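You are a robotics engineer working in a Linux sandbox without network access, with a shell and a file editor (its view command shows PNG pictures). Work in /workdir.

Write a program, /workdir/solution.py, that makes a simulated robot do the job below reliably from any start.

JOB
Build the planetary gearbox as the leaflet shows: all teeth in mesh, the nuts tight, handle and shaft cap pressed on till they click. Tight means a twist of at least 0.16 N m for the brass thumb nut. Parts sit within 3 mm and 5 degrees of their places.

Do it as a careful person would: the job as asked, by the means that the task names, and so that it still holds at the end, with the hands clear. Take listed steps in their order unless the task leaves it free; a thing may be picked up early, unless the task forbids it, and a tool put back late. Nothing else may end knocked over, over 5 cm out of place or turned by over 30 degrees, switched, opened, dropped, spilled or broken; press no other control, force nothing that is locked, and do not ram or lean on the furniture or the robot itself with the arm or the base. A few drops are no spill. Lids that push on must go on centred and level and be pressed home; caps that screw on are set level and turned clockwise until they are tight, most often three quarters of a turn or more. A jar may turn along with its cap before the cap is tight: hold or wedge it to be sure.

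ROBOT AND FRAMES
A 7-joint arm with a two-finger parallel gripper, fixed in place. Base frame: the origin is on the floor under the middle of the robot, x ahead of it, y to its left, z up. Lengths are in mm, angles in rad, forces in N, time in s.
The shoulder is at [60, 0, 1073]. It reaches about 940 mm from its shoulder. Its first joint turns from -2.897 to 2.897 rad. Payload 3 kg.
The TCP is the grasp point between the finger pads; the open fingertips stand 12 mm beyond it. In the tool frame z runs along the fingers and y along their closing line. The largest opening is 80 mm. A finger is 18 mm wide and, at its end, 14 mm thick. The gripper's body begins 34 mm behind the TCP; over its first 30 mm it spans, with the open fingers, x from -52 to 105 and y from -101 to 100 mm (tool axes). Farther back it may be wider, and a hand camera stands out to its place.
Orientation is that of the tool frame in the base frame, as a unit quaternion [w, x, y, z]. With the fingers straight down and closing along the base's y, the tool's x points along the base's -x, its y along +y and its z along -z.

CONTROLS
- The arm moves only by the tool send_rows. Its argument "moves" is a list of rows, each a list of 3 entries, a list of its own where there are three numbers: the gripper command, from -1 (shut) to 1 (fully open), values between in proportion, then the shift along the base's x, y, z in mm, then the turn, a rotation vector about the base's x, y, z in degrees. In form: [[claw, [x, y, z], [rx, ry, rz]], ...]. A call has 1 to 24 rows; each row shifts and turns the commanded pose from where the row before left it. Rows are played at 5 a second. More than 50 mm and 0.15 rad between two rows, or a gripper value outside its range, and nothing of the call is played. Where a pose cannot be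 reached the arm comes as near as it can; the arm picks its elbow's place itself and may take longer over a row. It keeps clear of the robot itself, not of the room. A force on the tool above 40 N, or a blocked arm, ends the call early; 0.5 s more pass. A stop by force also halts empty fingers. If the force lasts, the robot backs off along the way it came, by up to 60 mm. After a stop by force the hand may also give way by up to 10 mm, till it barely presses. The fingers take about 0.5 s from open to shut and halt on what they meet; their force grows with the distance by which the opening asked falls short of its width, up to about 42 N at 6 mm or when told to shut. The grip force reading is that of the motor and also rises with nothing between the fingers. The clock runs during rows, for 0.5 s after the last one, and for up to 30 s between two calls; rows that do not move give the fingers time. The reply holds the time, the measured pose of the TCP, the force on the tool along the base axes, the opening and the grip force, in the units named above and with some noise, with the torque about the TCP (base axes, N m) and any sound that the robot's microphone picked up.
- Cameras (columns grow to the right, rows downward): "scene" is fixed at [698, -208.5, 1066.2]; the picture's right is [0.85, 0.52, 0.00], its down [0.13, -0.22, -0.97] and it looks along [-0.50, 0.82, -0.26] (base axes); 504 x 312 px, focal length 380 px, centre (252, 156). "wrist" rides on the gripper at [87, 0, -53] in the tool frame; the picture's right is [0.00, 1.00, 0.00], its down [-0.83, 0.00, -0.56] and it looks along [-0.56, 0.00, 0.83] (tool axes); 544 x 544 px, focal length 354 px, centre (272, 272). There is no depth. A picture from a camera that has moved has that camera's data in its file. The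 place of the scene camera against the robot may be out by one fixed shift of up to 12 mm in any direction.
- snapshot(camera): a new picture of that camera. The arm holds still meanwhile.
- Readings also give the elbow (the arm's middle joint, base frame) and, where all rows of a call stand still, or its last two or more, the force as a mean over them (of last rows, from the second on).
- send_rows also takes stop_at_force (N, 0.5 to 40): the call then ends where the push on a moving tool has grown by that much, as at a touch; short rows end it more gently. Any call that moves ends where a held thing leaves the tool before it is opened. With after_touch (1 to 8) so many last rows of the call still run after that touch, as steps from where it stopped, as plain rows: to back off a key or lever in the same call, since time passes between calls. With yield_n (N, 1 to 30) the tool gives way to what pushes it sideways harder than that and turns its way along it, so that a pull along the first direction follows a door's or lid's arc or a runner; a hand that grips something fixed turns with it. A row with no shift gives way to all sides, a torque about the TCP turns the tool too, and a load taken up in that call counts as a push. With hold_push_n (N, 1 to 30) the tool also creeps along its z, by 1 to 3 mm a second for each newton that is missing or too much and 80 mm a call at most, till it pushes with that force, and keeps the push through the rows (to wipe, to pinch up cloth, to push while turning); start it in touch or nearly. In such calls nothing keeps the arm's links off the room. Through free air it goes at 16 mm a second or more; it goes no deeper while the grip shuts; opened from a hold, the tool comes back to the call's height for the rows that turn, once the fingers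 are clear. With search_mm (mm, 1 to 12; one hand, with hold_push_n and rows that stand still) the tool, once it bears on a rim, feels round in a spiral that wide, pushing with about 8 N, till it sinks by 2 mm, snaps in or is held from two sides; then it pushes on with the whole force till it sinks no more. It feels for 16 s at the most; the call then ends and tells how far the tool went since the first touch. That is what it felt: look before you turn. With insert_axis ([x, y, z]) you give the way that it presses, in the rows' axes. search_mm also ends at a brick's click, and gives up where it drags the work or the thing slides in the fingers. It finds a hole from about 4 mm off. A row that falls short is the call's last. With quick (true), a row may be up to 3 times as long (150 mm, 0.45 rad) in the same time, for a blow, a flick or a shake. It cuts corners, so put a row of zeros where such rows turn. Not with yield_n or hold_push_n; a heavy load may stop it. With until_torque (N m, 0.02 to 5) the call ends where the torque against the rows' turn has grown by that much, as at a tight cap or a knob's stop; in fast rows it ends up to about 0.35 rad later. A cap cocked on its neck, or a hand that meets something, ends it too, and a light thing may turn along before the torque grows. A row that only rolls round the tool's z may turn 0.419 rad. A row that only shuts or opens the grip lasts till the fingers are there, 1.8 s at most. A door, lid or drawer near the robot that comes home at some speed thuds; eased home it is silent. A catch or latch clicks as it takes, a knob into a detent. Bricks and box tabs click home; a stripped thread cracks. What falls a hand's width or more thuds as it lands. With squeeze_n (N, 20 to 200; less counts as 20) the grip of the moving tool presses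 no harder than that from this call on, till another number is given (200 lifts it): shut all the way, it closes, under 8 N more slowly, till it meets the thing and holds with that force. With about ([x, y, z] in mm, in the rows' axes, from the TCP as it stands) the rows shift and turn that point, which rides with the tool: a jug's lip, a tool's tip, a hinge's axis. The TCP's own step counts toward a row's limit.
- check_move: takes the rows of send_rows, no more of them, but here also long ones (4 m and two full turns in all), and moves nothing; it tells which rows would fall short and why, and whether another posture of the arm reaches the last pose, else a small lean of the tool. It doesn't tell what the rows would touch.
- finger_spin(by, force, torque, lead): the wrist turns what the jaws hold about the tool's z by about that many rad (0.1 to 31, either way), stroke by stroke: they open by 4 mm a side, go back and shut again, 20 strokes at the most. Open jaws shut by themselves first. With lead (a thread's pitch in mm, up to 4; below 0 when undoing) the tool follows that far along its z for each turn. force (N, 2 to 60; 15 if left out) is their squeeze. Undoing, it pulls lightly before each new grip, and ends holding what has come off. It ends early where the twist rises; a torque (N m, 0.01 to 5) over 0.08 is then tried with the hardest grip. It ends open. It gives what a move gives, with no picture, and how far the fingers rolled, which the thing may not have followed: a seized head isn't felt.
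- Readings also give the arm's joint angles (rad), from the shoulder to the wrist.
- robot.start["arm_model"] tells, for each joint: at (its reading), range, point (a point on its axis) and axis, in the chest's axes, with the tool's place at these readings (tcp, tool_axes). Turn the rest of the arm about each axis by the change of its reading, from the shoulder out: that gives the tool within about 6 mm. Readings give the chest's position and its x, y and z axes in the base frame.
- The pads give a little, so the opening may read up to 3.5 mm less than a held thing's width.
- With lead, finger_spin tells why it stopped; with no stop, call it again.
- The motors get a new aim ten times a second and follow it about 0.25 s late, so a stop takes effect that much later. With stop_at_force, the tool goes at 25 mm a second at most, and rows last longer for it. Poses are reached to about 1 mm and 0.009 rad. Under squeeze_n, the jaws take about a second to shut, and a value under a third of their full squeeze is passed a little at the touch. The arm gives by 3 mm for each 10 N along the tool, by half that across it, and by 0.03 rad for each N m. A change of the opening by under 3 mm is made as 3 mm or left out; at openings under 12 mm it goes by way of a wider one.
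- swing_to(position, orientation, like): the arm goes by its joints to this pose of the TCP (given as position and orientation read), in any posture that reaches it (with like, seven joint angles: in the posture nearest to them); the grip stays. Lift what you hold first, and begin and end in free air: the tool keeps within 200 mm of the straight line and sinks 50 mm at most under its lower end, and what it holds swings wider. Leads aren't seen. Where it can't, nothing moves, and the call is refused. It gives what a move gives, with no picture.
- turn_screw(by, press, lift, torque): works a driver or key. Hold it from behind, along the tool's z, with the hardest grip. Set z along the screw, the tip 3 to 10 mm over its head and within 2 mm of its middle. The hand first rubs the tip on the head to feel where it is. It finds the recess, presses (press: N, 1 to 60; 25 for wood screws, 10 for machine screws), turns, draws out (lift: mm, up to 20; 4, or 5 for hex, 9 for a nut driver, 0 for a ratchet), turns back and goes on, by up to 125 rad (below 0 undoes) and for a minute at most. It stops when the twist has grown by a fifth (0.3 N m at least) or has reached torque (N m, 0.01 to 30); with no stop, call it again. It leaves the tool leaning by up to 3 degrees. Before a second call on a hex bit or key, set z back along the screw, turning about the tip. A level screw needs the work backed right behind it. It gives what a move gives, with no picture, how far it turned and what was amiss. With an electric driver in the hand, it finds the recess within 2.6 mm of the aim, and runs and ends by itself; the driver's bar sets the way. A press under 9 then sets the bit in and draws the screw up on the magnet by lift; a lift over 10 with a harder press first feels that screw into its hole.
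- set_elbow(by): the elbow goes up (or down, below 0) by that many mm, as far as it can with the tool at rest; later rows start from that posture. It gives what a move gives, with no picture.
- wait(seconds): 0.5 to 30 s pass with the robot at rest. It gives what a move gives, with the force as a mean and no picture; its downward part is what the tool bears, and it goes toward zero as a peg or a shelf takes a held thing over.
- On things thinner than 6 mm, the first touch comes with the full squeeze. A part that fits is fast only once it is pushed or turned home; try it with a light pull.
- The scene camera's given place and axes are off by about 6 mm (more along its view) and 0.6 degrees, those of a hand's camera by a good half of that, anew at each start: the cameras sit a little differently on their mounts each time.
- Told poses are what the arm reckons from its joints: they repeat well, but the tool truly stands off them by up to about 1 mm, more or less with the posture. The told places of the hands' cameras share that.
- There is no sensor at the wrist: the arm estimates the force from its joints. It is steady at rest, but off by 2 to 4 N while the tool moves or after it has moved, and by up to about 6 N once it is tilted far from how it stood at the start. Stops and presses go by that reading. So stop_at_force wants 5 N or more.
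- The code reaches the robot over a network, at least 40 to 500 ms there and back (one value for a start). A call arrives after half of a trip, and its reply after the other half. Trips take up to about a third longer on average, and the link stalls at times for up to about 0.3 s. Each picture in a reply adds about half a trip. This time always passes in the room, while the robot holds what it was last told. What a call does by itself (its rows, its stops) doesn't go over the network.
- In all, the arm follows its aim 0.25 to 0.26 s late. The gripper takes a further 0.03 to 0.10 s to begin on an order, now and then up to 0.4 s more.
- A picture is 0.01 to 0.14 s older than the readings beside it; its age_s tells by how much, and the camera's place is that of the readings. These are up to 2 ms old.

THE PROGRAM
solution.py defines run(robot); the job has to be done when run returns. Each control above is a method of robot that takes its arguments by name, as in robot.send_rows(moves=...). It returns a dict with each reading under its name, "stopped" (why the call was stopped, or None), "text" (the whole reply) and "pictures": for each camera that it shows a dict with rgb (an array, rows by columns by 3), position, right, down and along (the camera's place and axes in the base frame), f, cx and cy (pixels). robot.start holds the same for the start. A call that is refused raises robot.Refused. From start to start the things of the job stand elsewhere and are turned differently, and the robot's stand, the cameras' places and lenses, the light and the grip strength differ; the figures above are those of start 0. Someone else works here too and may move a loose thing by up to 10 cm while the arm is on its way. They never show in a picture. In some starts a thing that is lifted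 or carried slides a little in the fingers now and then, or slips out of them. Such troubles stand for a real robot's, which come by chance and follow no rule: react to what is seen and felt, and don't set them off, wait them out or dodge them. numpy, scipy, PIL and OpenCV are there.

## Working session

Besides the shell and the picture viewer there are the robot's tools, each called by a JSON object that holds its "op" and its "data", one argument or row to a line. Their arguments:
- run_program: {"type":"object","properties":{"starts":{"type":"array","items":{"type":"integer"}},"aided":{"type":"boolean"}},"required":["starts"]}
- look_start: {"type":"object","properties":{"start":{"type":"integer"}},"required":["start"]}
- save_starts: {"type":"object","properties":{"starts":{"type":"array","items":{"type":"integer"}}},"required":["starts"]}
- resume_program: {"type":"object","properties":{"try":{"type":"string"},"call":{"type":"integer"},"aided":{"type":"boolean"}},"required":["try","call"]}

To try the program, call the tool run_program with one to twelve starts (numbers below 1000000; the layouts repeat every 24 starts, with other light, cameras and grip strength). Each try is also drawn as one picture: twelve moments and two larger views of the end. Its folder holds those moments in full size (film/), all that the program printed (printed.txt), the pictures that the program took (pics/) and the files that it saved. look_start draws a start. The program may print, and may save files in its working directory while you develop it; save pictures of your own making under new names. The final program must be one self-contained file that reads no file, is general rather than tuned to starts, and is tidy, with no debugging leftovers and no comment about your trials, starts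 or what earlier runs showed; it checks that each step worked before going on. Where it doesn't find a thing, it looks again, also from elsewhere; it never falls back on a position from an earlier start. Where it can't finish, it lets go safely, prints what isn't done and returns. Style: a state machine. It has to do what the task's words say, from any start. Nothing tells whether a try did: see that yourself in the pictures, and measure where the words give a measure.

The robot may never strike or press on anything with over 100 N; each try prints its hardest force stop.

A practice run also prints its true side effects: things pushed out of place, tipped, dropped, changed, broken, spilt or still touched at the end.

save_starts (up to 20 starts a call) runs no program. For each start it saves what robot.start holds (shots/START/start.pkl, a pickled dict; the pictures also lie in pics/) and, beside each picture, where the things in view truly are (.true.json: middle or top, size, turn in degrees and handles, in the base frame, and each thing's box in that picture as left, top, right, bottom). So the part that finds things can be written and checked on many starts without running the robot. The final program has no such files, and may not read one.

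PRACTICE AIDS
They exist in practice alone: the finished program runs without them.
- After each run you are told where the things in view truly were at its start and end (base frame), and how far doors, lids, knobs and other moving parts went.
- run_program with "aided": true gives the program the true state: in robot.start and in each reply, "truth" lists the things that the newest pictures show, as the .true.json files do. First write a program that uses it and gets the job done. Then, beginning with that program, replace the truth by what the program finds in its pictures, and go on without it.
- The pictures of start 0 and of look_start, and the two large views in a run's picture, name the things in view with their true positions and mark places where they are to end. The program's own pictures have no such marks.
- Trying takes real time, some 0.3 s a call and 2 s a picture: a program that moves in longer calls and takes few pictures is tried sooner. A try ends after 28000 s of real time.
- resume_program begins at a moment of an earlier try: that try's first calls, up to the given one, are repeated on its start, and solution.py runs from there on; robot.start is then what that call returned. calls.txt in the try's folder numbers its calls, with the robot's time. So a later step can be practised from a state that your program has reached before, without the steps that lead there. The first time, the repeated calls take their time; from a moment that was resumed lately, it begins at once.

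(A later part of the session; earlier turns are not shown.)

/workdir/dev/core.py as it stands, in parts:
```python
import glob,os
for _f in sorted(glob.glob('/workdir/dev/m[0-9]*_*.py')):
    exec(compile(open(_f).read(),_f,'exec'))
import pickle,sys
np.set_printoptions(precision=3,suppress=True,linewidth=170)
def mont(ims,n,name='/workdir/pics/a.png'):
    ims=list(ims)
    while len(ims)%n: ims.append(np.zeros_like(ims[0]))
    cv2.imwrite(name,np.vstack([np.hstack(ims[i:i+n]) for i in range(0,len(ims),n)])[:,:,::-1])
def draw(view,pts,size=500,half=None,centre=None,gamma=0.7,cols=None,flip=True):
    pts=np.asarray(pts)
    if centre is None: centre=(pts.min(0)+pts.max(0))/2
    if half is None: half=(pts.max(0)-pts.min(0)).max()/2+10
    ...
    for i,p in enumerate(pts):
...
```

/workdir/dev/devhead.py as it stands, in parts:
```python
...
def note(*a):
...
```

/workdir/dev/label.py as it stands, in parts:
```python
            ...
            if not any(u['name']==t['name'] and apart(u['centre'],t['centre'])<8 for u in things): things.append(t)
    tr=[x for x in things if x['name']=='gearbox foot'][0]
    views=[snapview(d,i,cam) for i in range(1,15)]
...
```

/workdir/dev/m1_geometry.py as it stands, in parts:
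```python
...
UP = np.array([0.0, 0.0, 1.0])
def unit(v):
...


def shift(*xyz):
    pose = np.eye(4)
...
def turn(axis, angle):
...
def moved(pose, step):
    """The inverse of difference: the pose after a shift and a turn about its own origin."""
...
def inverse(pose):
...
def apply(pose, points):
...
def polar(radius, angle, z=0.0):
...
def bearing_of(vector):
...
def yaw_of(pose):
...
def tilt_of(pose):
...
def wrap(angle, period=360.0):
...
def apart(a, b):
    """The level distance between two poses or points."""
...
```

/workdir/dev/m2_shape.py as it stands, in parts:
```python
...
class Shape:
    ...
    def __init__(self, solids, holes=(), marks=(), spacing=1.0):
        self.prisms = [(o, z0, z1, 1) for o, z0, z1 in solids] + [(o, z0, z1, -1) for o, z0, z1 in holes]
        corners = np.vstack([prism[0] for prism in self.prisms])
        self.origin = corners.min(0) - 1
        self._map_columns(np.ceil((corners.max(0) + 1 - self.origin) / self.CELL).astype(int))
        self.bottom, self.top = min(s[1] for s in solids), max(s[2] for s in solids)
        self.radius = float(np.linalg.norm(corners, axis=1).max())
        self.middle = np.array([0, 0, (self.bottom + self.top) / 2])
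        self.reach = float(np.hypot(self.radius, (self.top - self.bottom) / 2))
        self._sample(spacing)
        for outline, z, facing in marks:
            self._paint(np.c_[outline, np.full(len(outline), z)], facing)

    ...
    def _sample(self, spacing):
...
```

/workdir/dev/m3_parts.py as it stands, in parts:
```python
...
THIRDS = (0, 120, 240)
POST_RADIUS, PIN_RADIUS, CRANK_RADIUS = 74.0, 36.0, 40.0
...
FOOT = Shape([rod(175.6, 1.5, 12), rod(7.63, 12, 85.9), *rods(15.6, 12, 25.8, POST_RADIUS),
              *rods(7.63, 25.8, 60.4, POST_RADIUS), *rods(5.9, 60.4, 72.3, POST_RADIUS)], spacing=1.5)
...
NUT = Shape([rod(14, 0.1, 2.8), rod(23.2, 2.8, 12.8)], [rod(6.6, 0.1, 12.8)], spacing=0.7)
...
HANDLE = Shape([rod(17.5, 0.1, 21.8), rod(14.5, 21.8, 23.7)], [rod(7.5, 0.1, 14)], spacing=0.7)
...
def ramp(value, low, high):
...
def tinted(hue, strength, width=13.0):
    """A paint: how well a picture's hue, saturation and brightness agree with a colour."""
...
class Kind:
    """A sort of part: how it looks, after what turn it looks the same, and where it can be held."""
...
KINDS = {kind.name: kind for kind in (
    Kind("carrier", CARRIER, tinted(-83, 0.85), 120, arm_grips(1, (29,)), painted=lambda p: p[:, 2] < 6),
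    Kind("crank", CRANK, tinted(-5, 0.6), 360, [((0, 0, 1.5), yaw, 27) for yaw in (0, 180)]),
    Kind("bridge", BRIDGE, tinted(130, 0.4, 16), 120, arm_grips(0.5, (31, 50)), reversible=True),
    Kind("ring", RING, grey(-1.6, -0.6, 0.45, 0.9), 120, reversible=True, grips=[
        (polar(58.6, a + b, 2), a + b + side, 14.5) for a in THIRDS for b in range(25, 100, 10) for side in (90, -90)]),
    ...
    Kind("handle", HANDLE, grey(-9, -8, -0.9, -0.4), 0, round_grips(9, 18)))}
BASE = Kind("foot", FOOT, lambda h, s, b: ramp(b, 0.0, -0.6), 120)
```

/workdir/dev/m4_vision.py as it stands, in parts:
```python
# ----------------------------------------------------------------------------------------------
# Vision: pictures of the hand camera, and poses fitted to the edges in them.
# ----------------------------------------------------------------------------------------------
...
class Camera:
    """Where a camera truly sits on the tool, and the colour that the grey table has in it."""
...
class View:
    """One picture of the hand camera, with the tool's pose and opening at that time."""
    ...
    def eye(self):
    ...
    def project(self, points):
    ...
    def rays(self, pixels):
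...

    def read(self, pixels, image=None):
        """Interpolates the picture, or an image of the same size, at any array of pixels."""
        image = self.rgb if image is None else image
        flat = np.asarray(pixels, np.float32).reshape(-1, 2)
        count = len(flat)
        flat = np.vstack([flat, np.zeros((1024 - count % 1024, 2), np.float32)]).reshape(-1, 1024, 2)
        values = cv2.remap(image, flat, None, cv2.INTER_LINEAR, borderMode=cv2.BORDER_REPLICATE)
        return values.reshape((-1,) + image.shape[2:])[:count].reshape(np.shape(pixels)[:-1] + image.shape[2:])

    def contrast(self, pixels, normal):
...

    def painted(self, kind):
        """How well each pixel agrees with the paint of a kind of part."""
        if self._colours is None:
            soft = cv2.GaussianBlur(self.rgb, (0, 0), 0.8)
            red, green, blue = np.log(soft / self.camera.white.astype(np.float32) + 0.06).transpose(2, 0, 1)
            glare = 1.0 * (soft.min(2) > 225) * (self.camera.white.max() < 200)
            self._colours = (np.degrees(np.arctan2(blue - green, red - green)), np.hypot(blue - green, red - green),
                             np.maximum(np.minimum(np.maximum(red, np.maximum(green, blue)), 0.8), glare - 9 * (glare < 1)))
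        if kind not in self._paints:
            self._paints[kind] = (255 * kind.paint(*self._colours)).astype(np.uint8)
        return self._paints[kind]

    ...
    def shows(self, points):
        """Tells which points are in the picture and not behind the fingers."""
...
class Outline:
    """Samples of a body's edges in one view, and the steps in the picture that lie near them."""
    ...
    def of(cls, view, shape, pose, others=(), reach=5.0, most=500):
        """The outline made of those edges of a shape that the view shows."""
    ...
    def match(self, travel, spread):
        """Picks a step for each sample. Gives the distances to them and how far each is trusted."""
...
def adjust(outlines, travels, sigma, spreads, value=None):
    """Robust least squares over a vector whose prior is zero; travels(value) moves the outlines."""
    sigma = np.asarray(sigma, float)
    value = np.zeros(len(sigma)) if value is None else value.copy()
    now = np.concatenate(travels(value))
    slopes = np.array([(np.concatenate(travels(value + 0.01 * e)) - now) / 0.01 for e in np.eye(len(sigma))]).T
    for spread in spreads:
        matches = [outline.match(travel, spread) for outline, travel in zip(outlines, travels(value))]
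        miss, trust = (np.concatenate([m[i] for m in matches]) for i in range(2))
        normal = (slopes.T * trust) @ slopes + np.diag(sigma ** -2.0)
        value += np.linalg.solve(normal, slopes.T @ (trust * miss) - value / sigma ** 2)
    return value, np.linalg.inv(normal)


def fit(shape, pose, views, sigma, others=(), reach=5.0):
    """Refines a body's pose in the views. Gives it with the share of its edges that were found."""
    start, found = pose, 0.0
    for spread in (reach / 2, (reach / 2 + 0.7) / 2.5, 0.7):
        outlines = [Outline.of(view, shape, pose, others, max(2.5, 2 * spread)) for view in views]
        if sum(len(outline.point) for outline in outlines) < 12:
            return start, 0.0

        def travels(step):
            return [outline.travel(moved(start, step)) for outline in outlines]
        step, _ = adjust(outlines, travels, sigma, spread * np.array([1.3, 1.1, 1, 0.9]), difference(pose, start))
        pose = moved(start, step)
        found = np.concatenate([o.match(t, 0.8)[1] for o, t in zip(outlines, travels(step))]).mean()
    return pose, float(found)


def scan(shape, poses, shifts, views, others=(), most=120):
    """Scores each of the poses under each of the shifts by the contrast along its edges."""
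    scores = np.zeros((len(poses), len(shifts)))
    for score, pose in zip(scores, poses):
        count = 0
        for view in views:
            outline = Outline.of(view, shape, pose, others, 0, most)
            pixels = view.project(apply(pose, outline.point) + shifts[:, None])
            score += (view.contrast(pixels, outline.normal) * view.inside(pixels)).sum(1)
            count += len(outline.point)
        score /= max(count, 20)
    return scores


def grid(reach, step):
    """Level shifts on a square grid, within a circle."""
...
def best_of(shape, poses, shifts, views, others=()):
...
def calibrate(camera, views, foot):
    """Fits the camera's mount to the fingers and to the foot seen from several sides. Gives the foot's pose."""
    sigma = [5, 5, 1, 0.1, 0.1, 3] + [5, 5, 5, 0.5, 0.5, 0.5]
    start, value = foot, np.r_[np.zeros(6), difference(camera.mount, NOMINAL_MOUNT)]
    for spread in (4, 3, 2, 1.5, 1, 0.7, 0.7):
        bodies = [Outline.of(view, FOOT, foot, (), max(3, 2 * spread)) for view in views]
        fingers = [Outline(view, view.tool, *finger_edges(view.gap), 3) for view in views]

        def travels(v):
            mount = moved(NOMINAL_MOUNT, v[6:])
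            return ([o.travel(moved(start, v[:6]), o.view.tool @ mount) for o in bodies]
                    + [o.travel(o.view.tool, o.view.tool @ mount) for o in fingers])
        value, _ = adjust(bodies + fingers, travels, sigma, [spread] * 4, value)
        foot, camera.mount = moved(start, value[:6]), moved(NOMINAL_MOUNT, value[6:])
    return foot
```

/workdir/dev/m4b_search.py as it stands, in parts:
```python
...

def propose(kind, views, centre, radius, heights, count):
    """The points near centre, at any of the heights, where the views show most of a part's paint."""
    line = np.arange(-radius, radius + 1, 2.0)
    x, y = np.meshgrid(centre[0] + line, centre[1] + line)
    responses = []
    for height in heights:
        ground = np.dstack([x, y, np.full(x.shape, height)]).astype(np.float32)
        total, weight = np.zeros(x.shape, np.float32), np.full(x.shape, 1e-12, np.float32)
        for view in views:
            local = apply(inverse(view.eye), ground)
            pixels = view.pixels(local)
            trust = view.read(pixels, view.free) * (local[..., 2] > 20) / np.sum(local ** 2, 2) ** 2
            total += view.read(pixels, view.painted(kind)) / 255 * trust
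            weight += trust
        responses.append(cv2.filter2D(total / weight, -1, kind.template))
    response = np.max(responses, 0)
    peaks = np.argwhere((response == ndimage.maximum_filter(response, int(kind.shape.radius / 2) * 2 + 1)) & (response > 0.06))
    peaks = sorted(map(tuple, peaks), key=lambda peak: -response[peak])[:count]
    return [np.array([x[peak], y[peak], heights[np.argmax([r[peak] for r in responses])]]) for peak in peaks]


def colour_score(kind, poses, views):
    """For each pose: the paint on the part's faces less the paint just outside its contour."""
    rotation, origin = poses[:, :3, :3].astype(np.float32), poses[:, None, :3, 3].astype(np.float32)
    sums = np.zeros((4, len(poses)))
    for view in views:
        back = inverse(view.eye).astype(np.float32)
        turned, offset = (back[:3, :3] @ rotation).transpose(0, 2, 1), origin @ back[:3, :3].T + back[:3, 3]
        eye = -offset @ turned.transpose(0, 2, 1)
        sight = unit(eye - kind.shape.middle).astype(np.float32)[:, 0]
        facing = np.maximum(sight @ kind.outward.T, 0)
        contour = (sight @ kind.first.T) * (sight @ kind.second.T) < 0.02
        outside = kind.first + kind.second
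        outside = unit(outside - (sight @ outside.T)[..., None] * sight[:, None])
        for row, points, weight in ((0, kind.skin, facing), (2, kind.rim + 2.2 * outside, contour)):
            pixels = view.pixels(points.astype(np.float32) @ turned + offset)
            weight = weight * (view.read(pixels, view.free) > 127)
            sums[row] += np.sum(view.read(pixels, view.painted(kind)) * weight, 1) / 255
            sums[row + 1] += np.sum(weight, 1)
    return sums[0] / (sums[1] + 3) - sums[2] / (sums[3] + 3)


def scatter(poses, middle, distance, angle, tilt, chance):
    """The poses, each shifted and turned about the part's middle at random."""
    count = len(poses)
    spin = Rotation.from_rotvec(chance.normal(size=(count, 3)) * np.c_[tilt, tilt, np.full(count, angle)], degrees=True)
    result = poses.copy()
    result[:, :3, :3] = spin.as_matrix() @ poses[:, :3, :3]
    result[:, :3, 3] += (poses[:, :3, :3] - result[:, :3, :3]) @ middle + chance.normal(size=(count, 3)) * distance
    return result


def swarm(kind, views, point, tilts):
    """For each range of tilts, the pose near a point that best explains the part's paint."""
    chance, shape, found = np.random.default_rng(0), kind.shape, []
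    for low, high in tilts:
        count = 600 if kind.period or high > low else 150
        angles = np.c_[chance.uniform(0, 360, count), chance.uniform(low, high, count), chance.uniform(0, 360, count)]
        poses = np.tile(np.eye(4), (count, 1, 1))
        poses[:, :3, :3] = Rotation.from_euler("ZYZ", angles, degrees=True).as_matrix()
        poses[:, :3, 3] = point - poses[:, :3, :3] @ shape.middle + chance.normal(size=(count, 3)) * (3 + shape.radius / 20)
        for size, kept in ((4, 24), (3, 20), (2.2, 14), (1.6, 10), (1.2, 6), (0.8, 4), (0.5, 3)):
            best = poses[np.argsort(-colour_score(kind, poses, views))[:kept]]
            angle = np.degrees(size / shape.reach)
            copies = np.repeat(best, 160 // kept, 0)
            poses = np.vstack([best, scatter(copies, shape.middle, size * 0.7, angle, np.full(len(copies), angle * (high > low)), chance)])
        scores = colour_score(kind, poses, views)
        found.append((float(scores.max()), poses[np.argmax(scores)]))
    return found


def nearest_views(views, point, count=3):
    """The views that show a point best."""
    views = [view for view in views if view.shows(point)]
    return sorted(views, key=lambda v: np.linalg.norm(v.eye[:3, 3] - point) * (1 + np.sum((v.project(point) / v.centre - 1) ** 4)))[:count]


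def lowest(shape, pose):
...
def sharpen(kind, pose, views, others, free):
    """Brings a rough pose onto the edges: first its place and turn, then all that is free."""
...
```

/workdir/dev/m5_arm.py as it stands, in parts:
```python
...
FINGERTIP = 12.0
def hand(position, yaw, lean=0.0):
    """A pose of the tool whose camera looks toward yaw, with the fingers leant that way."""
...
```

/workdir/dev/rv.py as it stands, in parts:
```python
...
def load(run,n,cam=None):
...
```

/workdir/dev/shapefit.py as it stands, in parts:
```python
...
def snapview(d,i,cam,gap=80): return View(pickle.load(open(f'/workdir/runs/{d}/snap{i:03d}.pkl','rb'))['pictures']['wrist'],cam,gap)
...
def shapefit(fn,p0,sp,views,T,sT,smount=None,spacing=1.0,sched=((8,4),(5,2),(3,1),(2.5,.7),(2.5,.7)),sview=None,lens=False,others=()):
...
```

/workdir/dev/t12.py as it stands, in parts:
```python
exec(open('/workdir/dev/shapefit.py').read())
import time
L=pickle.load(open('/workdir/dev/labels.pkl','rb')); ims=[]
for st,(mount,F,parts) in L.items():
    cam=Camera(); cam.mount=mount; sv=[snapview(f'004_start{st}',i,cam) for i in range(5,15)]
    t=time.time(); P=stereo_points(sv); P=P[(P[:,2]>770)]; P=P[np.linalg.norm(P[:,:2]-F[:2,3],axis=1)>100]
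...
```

View /workdir/pics/a.png

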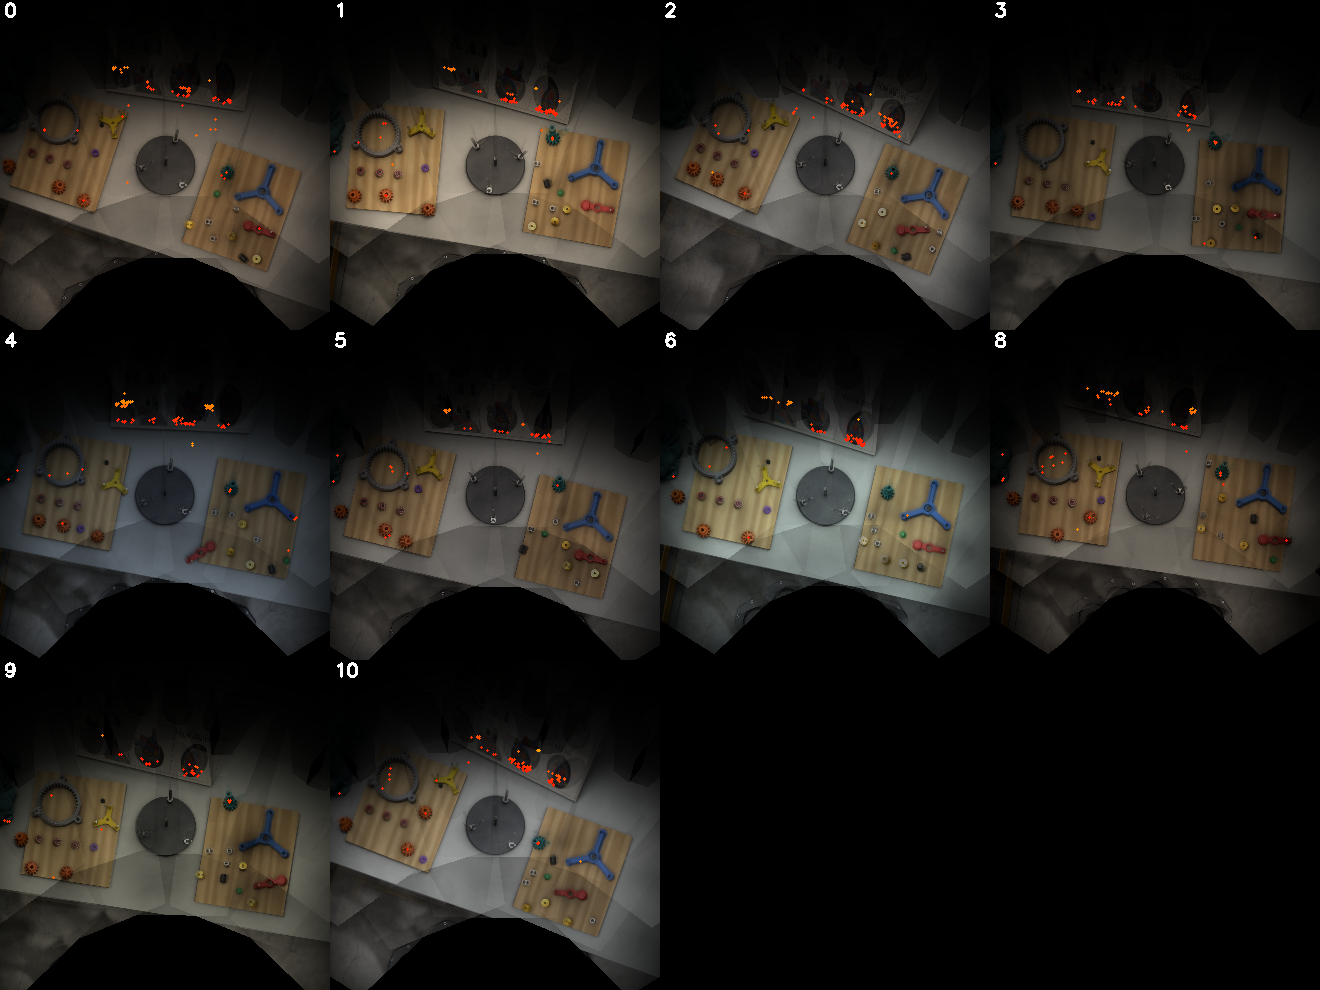

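```bash
cd /workdir; python - <<'EOF'
s=open('/workdir/dev/m2_shape.py').read()
s=s.replace("""        self._sample(spacing)
""","""        self._sample(spacing)
        self.cloud = np.vstack([self.point[self.sharp][::2], self.skin[::7]])
""")
open('/workdir/dev/m2_shape.py','w').write(s)

s=open('/workdir/dev/m4_vision.py').read()
a=s.index("def fit(shape"); b=s.index("def scan(")
s=s[:a]+'''def fit_bodies(bodies, sigma, views, others=(), reach=5.0, most=500):
    """Fits the vector by which bodies(vector) places shapes. Gives it, and how much of each shape's edges was found."""
    value = np.zeros(len(sigma))
    for spread in (reach / 2, (reach / 2 + 0.7) / 2.5, 0.7):
        now = bodies(value)
        pairs = [(k, Outline.of(view, *now[k], [*now[:k], *now[k + 1:], *others], max(2.5, 2 * spread), most))
                 for k in range(len(now)) for view in views]

        def travels(vector):
            placed = bodies(vector)
            return [outline.travel(placed[k][1]) for k, outline in pairs]
        value = adjust([outline for _, outline in pairs], travels, sigma, spread * np.array([1.3, 1.1, 1, 0.9]), value)
    found = np.zeros((len(now), 2))
    for (k, outline), travel in zip(pairs, travels(value)):
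        found[k] += outline.match(travel, 0.8)[1].sum(), len(travel)
    return value, found[:, 0] / np.maximum(found[:, 1], 25), found[:, 1]


def fit(shape, pose, views, sigma, others=(), reach=5.0, axes=np.eye(4)):
    """Refines one pose, with sigma given in the axes named. Gives it with the share of its edges that was found."""
    def placed(step):
        return moved(pose, np.r_[axes[:3, :3] @ step[:3], axes[:3, :3] @ step[3:]])
    step, shares, _ = fit_bodies(lambda vector: [(shape, placed(vector))], sigma, views, others, reach)
    return placed(step), float(shares[0])


'''+s[b:]
s=s.replace("    return value, np.linalg.inv(normal)\n","    return value\n").replace("value, _ = adjust(bodies","value = adjust(bodies")
s=s.replace('''    def read(self, pixels, image=None):
        """Interpolates the picture, or an image of the same size, at any array of pixels."""
        image = self.rgb if image is None else image
''','''    def read(self, pixels, image=None):
        """Interpolates the picture, or an image of the same size, at any array of pixels."""
        image = self.rgb if image is None else image
''')
open('/workdir/dev/m4_vision.py','w').write(s)

s=open('/workdir/dev/m3_parts.py').read()
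s=s.replace('BASE = Kind("foot", FOOT, lambda h, s, b: ramp(b, 0.0, -0.6), 120)','''BASE = Kind("foot", FOOT, lambda h, s, b: ramp(b, 0.8, -2.2), 120)
CLOTH = tinted(180, 0.3, 25)


def wood(h, s, b):
    return tinted(-60, 0.26, 16)(h, s, b) * ramp(s, 0.6, 0.48)''')
open('/workdir/dev/m3_parts.py','w').write(s)

s=open('/workdir/dev/m4_vision.py').read()
s=s.replace('''    def painted(self, kind):
        """How well each pixel agrees with the paint of a kind of part."""''','''    def painted(self, paint):
        """How well each pixel agrees with a paint, from 0 to 255."""''')
s=s.replace('''        if kind not in self._paints:
            self._paints[kind] = (255 * kind.paint(*self._colours)).astype(np.uint8)
        return self._paints[kind]''','''        if paint not in self._paints:
            self._paints[paint] = (255 * paint(*self._colours)).astype(np.uint8)
        return self._paints[paint]''')
open('/workdir/dev/m4_vision.py','w').write(s)

s=open('/workdir/dev/m4b_search.py').read()
a=s.index("def propose("); b=s.index("def colour_score")
s=s[:a]+'''def plan_view(paint, views, centre, radius, height, step=2.0):
    """A level grid of points round a centre, and how much of a paint the views show on each."""
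    line = np.arange(-radius, radius + 1, step)
    ground = np.dstack([*np.meshgrid(centre[0] + line, centre[1] + line), np.full((len(line),) * 2, height)])
    total, weight = np.zeros(ground.shape[:2]), np.full(ground.shape[:2], 1e-14)
    for view in views:
        local = apply(inverse(view.eye), ground)
        pixels = view.pixels(local)
        trust = view.read(pixels, view.free) * (local[..., 2] > 20) / np.sum(local ** 2, 2) ** 2
        total += view.read(pixels, view.painted(paint)) / 255 * trust
        weight += trust
    return ground, total / weight


def propose(kind, views, centre, radius, heights):
    """Points near a centre, at any of the heights, where a part's paint gathers; the likeliest first."""
    grounds, covers = zip(*(plan_view(kind.paint, views, centre, radius, height) for height in heights))
    responses = np.array([cv2.filter2D(cover, -1, kind.template) for cover in covers])
    best, layer = responses.max(0), responses.argmax(0)
    peaks = np.argwhere((best == ndimage.maximum_filter(best, int(kind.shape.radius / 2) * 2 + 1)) & (best > 0.05))
    return [grounds[layer[peak]][peak] for peak in sorted(map(tuple, peaks), key=lambda peak: -best[peak])]


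'''+s[b:]
s=s.replace("view.painted(kind))","view.painted(kind.paint))")
s+='''

def tidied(kind, pose):
    """The same part's pose with the needless freedom taken out: right way up, and its y axis level if it is round."""
    if kind.reversible and tilt_of(pose) > 90:
        pose = pose @ shift(2 * kind.shape.middle) @ turn("x", 180)
    if not kind.period and tilt_of(pose) > 1:
        pose = pose @ turn("z", bearing_of(pose[2, :2]))
    return pose


def recognise(kind, views, point, others, tumbled=False):
    """The best pose of a part near a point, and the share of its edges that the views show there."""
    attitudes = [(0, 0), (3, 28)]
    if kind.period <= 60:
        attitudes += [(90, 90)] + [(180, 180)] * (tumbled and not kind.reversible) + [(25, 90), (90, 170)] * tumbled
    elif tumbled:
        attitudes += [(25, 60)]
    best = 0.0, None, 0.0
    for low, high in attitudes:
        colour, pose = swarm(kind, views, point, low, high)
        if colour > 0.22:
            pose, share = sharpen(kind, pose, views, others, high > low)
            merit = share - 0.05 * (high > low) - 0.02 * (low > 0)
            if merit > best[0] and colour_score(kind, pose[None], views)[0] > 0.15:
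                best = merit, tidied(kind, pose), share
        if best[0] > 0.66 and not tumbled and kind.shape is not HANDLE or colour < 0.15 and not tumbled:
            break
    return best[1], best[2]


def hollowness(view, pose, height):
    """How much darker a part's end face is in its middle than near its rim."""
    middle, rim = (view.read(view.project(apply(pose, [polar(r, a, height) for r in radii for a in range(0, 360, 30)])))
                   for radii in ((0.8, 1.8), (5.2, 6.0)))
    return float(np.log((np.median(rim.mean(1)) + 5) / (np.median(middle.mean(1)) + 5)))
'''
a=s.index("def swarm("); b=s.index("def nearest_views")
s=s[:a]+'''def swarm(kind, views, point, low, high):
    """The pose near a point, tilted from low to high, that best explains the part's paint, and its score."""
    chance, shape = np.random.default_rng(0), kind.shape
    count = 600 if kind.period or high > low else 200
    angles = np.c_[chance.uniform(0, 360, count), chance.uniform(low, high, count), chance.uniform(0, 360, count)]
    poses = np.tile(np.eye(4), (count, 1, 1))
    poses[:, :3, :3] = Rotation.from_euler("ZYZ", angles, degrees=True).as_matrix()
    poses[:, :3, 3] = point - poses[:, :3, :3] @ shape.middle + chance.normal(size=(count, 3)) * (3 + shape.radius / 20)
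    for size, kept in ((4, 24), (3, 20), (2.2, 14), (1.6, 10), (1.2, 6), (0.8, 4), (0.5, 3)):
        best = poses[np.argsort(-colour_score(kind, poses, views))[:kept]]
        angles = np.degrees(size / shape.reach) * np.array([high > low, high > low, 1])
        poses = np.vstack([best, scatter(np.repeat(best, 160 // kept, 0), shape.middle, size * 0.7, angles, chance)])
    scores = colour_score(kind, poses, views)
    return float(scores.max()), poses[np.argmax(scores)]


'''+s[b:]
s=s.replace("def scatter(poses, middle, distance, angle, tilt, chance):","def scatter(poses, middle, distance, angles, chance):").replace("* np.c_[tilt, tilt, np.full(count, angle)], degrees","* angles, degrees")
open('/workdir/dev/m4b_search.py','w').write(s)
EOF
cat > dev/m4c_clutter.py <<'EOF'


# ----------------------------------------------------------------------------------------------
# The surroundings: the leaflet and the cloth to keep clear of, the boards to put things down on.
# ----------------------------------------------------------------------------------------------

TABLE, BOARD = 740.0, 8.0


def stereo_points(views):
    """Points of anything with a pattern, from features that two views share."""
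    sift, points = cv2.SIFT_create(900, contrastThreshold=0.015), [np.zeros((0, 3))]
    features = [sift.detectAndCompute(view.rgb.mean(2).astype(np.uint8), view.free) for view in views]
    for (a, (spots_a, marks_a)), (b, (spots_b, marks_b)) in itertools.combinations(zip(views, features), 2):
        base = b.eye[:3, 3] - a.eye[:3, 3]
        if len(spots_a) < 2 or len(spots_b) < 2 or not 50 < np.linalg.norm(base) < 330:
            continue
        pairs = [m for m, n in cv2.BFMatcher().knnMatch(marks_a, marks_b, k=2) if m.distance < 0.8 * n.distance]
        if pairs:
            ray_a = a.rays([spots_a[m.queryIdx].pt for m in pairs])
            ray_b = b.rays([spots_b[m.trainIdx].pt for m in pairs])
            normal = np.cross(ray_a, ray_b)
            length = np.sum(np.cross(base, ray_b) * normal, 1) / (np.sum(normal ** 2, 1) + 1e-12)
            good = (np.abs(unit(normal) @ base) < 2) & (length > 80) & (length < 800)
            points.append(a.eye[:3, 3] + ray_a[good] * length[good, None])
    return np.vstack(points)


def leaflet_points(views, table):
    """Points on the steep printed sheet that stands on the table, if the views show one."""
    points = stereo_points(views)
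    points = points[points[:, 2] > table + 15]
    chance, best = np.random.default_rng(0), points[:0]
    for _ in range(1500 if len(points) > 15 else 0):
        a, b, c = points[chance.choice(len(points), 3, replace=False)]
        normal = np.cross(b - a, c - a)
        near = points[np.abs((points - a) @ unit(normal)) < 4]
        if np.linalg.norm(normal) > 1000 and 0.2 < abs(unit(normal)[2]) < 0.75 and len(near) > len(best):
            best = near
    if len(best) < 15:
        return points[:0]
    middle = best.mean(0)
    normal = np.linalg.svd(best - middle, full_matrices=False)[2][2]
    along = unit(np.cross(UP, normal))
    upward = np.cross(normal, along)
    left, right = np.percentile((best - middle) @ along, [1, 99])
    spare = max(50, 420 - (right - left))
    across, up = np.meshgrid(np.arange(left - spare, right + spare, 8), np.arange(0, 310, 8))
    bottom = middle + upward * (table - middle[2]) / upward[2]
    return bottom + across.reshape(-1, 1) * along + up.reshape(-1, 1) * upward


def patches(cover, smallest):
    """The connected patches of a plan view that have at least so many cells."""
    labels, count = ndimage.label(ndimage.binary_opening(cover > 0.5, iterations=2))
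    return [labels == k for k in range(1, count + 1) if np.sum(labels == k) >= smallest]


class Surroundings:
    """What the survey shows of the table besides the parts."""

    def __init__(self, views, foot):
        self.table = foot[2, 3]
        self.leaflet = leaflet_points(views, self.table)
        ground, cover = plan_view(CLOTH, views, foot[:3, 3], 660, self.table + 10, 4)
        heaps = [np.zeros((0, 3))]
        for patch in patches(cover, 420):
            height = np.minimum(25 + 8 * ndimage.distance_transform_edt(ndimage.binary_closing(patch, iterations=3)), 115)
            heaps.append((ground + height[..., None] * UP)[patch][::3])
        self.cloth = np.vstack(heaps)
        ground, cover = plan_view(wood, views, foot[:3, 3], 660, self.table + BOARD, 4)
        boards, room = np.zeros(cover.shape, np.uint8), np.zeros(cover.shape)
        for patch in patches(cover, 1200):
            cv2.fillConvexPoly(boards, cv2.convexHull(np.argwhere(patch)[:, ::-1].astype(np.int32)), 1)
            room += 4 * ndimage.distance_transform_edt(patch)
        self.boards = ground[::2, ::2][boards[::2, ::2] > 0] - 1.5 * UP
        self.spots, self.room = ground[::3, ::3][room[::3, ::3] > 20], room[::3, ::3][room[::3, ::3] > 20]
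        self.points = np.vstack([self.leaflet, self.cloth, self.boards])

    def covers(self, point):
        """Tells whether a point lies under the leaflet or the cloth."""
        tall = np.vstack([self.leaflet[self.leaflet[:, 2] > self.table + 10], self.cloth[self.cloth[:, 2] > self.table + 55]])
        return bool(np.any(np.linalg.norm(tall[:, :2] - point[:2], axis=1) < 9))
EOF
cat > dev/m6_plan.py <<'EOF'


# ----------------------------------------------------------------------------------------------
# The gearbox: the leaflet's steps, and where everything on the foot now stands.
# ----------------------------------------------------------------------------------------------

class Step:
    """A part's seat in the foot's frame. Entry is the height at which the part first meets what it goes onto.

    The seat lies at a radius and an angle from the axis, counted from the host part if it rides on one.
    The part's own turn is its phase, and ratio times the carrier's angle.
    """

    def __init__(self, name, height, entry, radius=0.0, angle=0.0, host=None, ratio=0, phase=0.0):
        self.kind, self.height, self.entry = KINDS[name], height, entry
        self.radius, self.angle, self.host, self.ratio, self.phase = radius, angle, host, ratio, phase

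    @property
    def depth(self):
        return self.entry - self.height


class Gearbox:
    """The foot and the parts that are seated on it."""

    def __init__(self, foot):
        self.foot, self.angle, self.done = foot, 60.0, 0
        self.carrier = Step("carrier", 20, 86, ratio=1)
        self.sun = Step("sun", 26, 86, ratio=4, phase=30)
        self.crank = Step("crank", 63.5, 76, ratio=4)
        self.steps = [
            Step("collar", 12, 86), self.carrier,
            *(Step("bearing", 26, 44, PIN_RADIUS, a, self.carrier) for a in THIRDS),
            Step("ring", 26, 73),
            *(Step("planet", 26, 44, PIN_RADIUS, a, self.carrier, -2, 15) for a in THIRDS),
            self.sun,
            *(Step("sleeve", 40, 73, POST_RADIUS, a) for a in THIRDS),
            Step("bridge", 54, 76),
            *(Step("nut", 62, 73, POST_RADIUS, a) for a in THIRDS),
            self.crank, Step("cap", 76, 86), Step("handle", 73.5, 87.5, CRANK_RADIUS, 0, self.crank)]

    @property
    def step(self):
        return self.steps[self.done]

    @property
    def seated(self):
        return self.steps[:self.done]

    def seat(self, step, twist=0.0):
        host = step.host.phase + step.host.ratio * self.angle if step.host else 0
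        return (self.foot @ shift(polar(step.radius, step.angle + host, step.height))
                @ turn("z", step.phase + step.ratio * self.angle + twist))

    def twists(self):
        """The turns at which the next part fits its seat, each with a cost where it differs from the leaflet's picture."""
        step = self.step
        if step is self.carrier:
            return [(twist, 25 * (twist % 120 > 0)) for twist in range(0, 360, 30)]
        if step is self.sun:
            return [(twist, 3 * (twist % 60 > 0)) for twist in range(0, 360, 30)]
        if step is self.crank:
            step.phase = self.sun.phase
            return [(twist, 6 * (abs(wrap(step.phase + 4 * self.angle + twist - 30, 120)) > 30)) for twist in range(0, 360, 60)]
        return [(twist, 0) for twist in range(0, 360, step.kind.period or 15)]

    def bodies(self):
        return [(FOOT, self.foot)] + [(step.kind.shape, self.seat(step)) for step in self.seated]

    def add(self, pose):
        """Notes that the next part is seated, at this pose."""
        step = self.step
        twist = yaw_of(inverse(self.seat(step)) @ pose)
        if step is self.carrier:
            self.angle += wrap(twist, 120)
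        elif step.ratio:
            step.phase += twist
        self.done += 1

    def measure(self, views, others=()):
        """Fits the foot and all that turns on it to the views. Tells whether they are where they were thought to be."""
        if self._fit(views, others):
            return True
        self._find_turns(views, others)
        return self._fit(views, others)

    def _fit(self, views, others):
        gears = [step for step in self.seated if step.ratio and step is not self.carrier]
        foot, angle, phases = self.foot, self.angle, [step.phase for step in gears]

        def bodies(value):
            self.foot, self.angle = moved(foot, value[:6]), angle + value[6]
            for step, phase, change in zip(gears, phases, value[7:]):
                step.phase = phase + change
            return self.bodies()
        sigma = [1.5, 1.5, 0.4, 0.05, 0.05, 0.7, 2] + [3] * len(gears)
        value, shares, counts = fit_bodies(bodies, sigma, views, others, 6, 350)
        turning = [k + 1 for k, step in enumerate(self.seated) if step.ratio and counts[k + 1] > 60]
        good = shares[0] > 0.33 and (not turning or np.average(shares[turning], weights=counts[turning]) > 0.3)
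        good = good and (self.crank not in self.seated or shares[self.steps.index(self.crank) + 1] > 0.3)
        note("BOX", good, value.round(2), shares.round(2))  # dev
        bodies(value * good)
        return good

    def _find_turns(self, views, others):
        """Looks for the foot's place and for the carrier's and the crank's turn over a wider range."""
        turns = [self.foot @ turn("z", a) for a in range(-6, 7, 2)]
        self.foot, _ = best_of(FOOT, turns, grid(8, 1), views, [*self.bodies()[1:], *others])

        def score(steps):
            bodies = self.bodies()
            return sum(scan(shape, [pose], np.zeros((1, 3)), views, [*bodies[:k], *bodies[k + 1:], *others])[0, 0]
                       for k, (shape, pose) in enumerate(bodies) if k and self.steps[k - 1] in steps)
        for owner, name, changes, steps in (
                (self, "angle", np.arange(-60, 60, 2), [s for s in self.seated if s.ratio in (1, -2)]),
                (self.crank, "phase", np.arange(-180, 180, 3), [s for s in self.seated if s is self.crank])):
            start, scores = getattr(owner, name), []
            for change in changes if steps else [0]:
                setattr(owner, name, start + change)
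                scores.append((score(steps) - 0.0003 * abs(change), change))
            setattr(owner, name, start + max(scores)[1])


# ----------------------------------------------------------------------------------------------
# Room for the hand.
# ----------------------------------------------------------------------------------------------

BODY_BOXES = np.array([
    [(-20, -101, -48), (20, 101, -32)], [(-32, -101, -140), (32, 101, -48)], [(-53, -30, -140), (-30, 30, -41)],
    [(70, -18, -140), (110, 18, -36)], [(0, -18, -140), (70, 18, -62)], [(-60, -60, -300), (60, 60, -140)]], float)


def finger_boxes(opening):
    """The fingers as boxes in the tool frame, each from its low corner to its high one."""
    half, boxes = opening / 2, []
    for width, thickness, z0, z1 in ((9, 14, -6, FINGERTIP), (10.5, 22, -18, -6), (10.5, 32, -34, -18)):
        boxes += [[(-width, half, z0), (width, half + thickness, z1)], [(-width, -half - thickness, z0), (width, -half, z1)]]
    return np.array(boxes, float)


def hand_boxes(opening):
    return np.vstack([BODY_BOXES, finger_boxes(opening)])


def box_round(shape, pose):
    points = apply(pose, shape.cloud)
    return np.array([[points.min(0), points.max(0)]])


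def underside(tool, boxes):
    """The height of the boxes' lowest corner."""
    return float(tool[2, 3] + np.minimum(boxes[:, 0] * tool[2, :3], boxes[:, 1] * tool[2, :3]).sum(1).min())


def overlap(tool, boxes, points, margin):
    """How far the tool has to rise for its boxes, widened by a margin, to stand above all the points."""
    points = points[(points[:, 2] > underside(tool, boxes) - 25) & (np.abs(points[:, :2] - tool[:2, 3]).max(1) < 280)]
    local, up = apply(inverse(tool), points), tool[2, :3] + 1e-9
    worst = -25.0
    for low, high in boxes:
        a, b = (low - [margin, margin, 0] - local) / up, (high + [margin, margin, 0] - local) / up
        enter, leave = np.minimum(a, b).max(1), np.maximum(a, b).min(1)
        worst = max(worst, np.max(-enter[enter < leave], initial=worst))
    return float(worst)


def cloud(bodies):
    return np.vstack([np.zeros((0, 3))] + [apply(pose, shape.cloud) for shape, pose in bodies])


def grasps(kind, pose):
    """Poses of the tool that hold a part, each with the part's width there."""
    for point, yaw, width in kind.grips:
        for lean in (0,) if kind.shape is NUT else (0, 8, -8, 15, -15, 22, -22, -30):
            tool = pose @ shift(0, 0, 9 * abs(np.sin(np.radians(lean)))) @ hand(point, yaw, lean) @ shift(0, 0, -FINGERTIP)
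            if tool[2, 2] < -0.8 and abs(tool[2, 1]) < 0.35:
                yield tool, width
    if kind.period <= 60 and tilt_of(pose) > 25:
        shape, heading = kind.shape, bearing_of(pose[:3, 2])
        headings = range(0, 360, 30) if tilt_of(pose) > 165 else (heading, heading + 180)
        for height, yaw, lean in itertools.product(shape.top * np.array([0.5, 0.65]), headings, (-45, -38, -25, 0, 15, 23)):
            point = apply(pose, [0, 0, height])
            tool = hand(point, yaw, lean) @ shift(0, 0, -4)
            tool = shift(0, 0, max(0, lowest(shape, pose) + 1.5 - underside(tool, finger_boxes(20)))) @ tool
            x, _, z = apply(inverse(tool), point)
            if abs(x) < 7.5 and z < 10.5:
                band = shape.cloud[np.abs(shape.cloud[:, 2] - height) < 11]
                yield tool, 2 * np.hypot(band[:, 0], band[:, 1]).max()
EOF
cat > dev/t13.py <<'EOF'
exec(open('/workdir/dev/shapefit.py').read())
import time,json
L=pickle.load(open('/workdir/dev/labels.pkl','rb')); ims=[]
for st,(mount,F,parts) in L.items():
    cam=Camera(); cam.mount=mount; sv=[snapview(f'004_start{st}',i,cam) for i in range(1,15)]
    ring=apply(F,[polar(r,a) for r in (98,104) for a in range(0,360,6)])
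    cam.white=np.median(np.vstack([v.read(v.project(ring[v.shows(ring)])) for v in sv[:4]]),0)
    t=time.time(); S=Surroundings(sv,F); print(st,len(S.leaflet),len(S.cloth),len(S.boards),len(S.spots),time.time()-t)
    az=bearing_of(F[:3,3]-[60,0,0]); B=inverse(shift(F[:3,3])@turn('z',az))
    line=np.arange(-660,660,4.); x,y=np.meshgrid(-line,-line,indexing='ij'); g=apply(inverse(B),np.dstack([x,y,0*x+8]))
    tot=np.zeros(x.shape+(3,)); w=np.zeros(x.shape)+1e-30
    for v in sv:
        k=v.shows(g)/np.linalg.norm(g-v.eye[:3,3],axis=2)**8; tot+=v.read(v.project(g))*k[...,None]; w+=k
    im=(tot/w[...,None]).astype(np.uint8)
    for P,c in ((S.leaflet,(255,0,0)),(S.cloth,(255,0,255)),(S.boards,(0,0,255)),(S.spots,(0,255,0))):
        for p in apply(B,P):
            i,j=int((660-p[0])/4),int((660-p[1])/4)
            if 0<=i<330 and 0<=j<330: im[i,j]=c
    cv2.putText(im,str(st),(4,16),0,.6,(255,255,255),2); ims.append(im)
mont(ims,4)
for st in range(12):
    s=pickle.load(open(f'/workdir/shots/{st}/start.pkl','rb')); v=View(s['pictures']['scene'],Camera(),None)
    tr=[t for t in json.load(open(f'/workdir/shots/{st}/pics/000_scene.true.json'))['things'] if t['name']=='gearbox foot'][0]['centre']
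    t=time.time(); pts=[p for p in propose(BASE,[v],np.array([60,0,0]),900,[748]) if 350<apart(p,[60,0])<850 and v.shows(p)][:10]
    r=[(best_of(FOOT,[shift(p[0],p[1],740)@turn('z',a) for a in range(0,120,10)],grid(30,3),[v])) for p in pts]
    print(st,[(round(q,2),round(apart(P,tr))) for P,q in r],round(time.time()-t,1))
EOF
python dev/t13.py
```

```text
0 2340 1215 2616 313 2.3549187183380127
1 2340 1475 2652 308 1.97698974609375
2 2340 970 2613 261 2.0396294593811035
3 2418 1475 2531 300 1.7976093292236328
4 2379 1491 2486 280 1.839226245880127
5 2574 1492 2518 300 1.852405309677124
6 2418 1424 2473 323 1.9536020755767822
8 2535 1463 2515 288 1.7476918697357178
9 2730 1412 2493 312 1.728186845779419
10 2340 1337 2586 335 1.9381864070892334
0 [(0.25, 339), (0.68, 27), (0.2, 662), (0.22, 994), (0.28, 337), (0.3, 216), (0.22, 393)] 0.8
1 [(0.72, 16), (0.28, 311), (0.07, 766), (0.42, 380), (0.22, 363)] 0.6
2 [(0.25, 441), (0.72, 11), (0.31, 353), (0.16, 666), (0.31, 336), (0.43, 338), (0.2, 422)] 0.8
3 [(0.35, 363), (0.29, 387), (0.24, 393), (0.71, 16), (0.27, 372), (0.21, 381), (0.03, 904)] 0.8
4 [(0.68, 22), (0.27, 438), (0.22, 388), (0.12, 817), (0.15, 430), (0.27, 220), (0.22, 188), (0.19, 402), (0.26, 166), (0.12, 637)] 1.1
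5 [(0.29, 403), (0.67, 10), (0.06, 922), (0.27, 372), (0.13, 406), (0.42, 377), (0.12, 579), (0.29, 294)] 0.9
6 [(0.39, 466), (0.71, 8), (0.4, 549), (0.17, 654), (0.35, 259), (0.38, 265), (0.4, 382), (0.27, 354), (0.28, 316), (0.19, 411)] 1.1
7 [(0.25, 456), (0.3, 346), (0.71, 27), (0.24, 398), (0.33, 306), (0.05, 734), (0.06, 883), (0.11, 570), (0.21, 409), (0.14, 412)] 1.1
8 [(0.42, 542), (0.77, 30), (0.28, 310), (0.23, 511), (0.39, 375), (0.28, 325), (0.25, 391), (0.27, 259), (0.13, 502)] 1.1
9 [(0.27, 428), (0.29, 358), (0.26, 341), (0.68, 27), (0.25, 352), (0.27, 235), (0.07, 627), (0.02, 871)] 0.9
10 [(0.21, 490), (0.28, 356), (0.65, 38), (0.23, 416), (0.25, 263), (0.26, 341), (0.2, 368), (0.13, 684), (0.26, 214), (0.13, 408)] 1.1
11 [(0.29, 366), (0.72, 26), (0.14, 414), (0.01, 701), (0.25, 377), (0.23, 300)] 0.7
```

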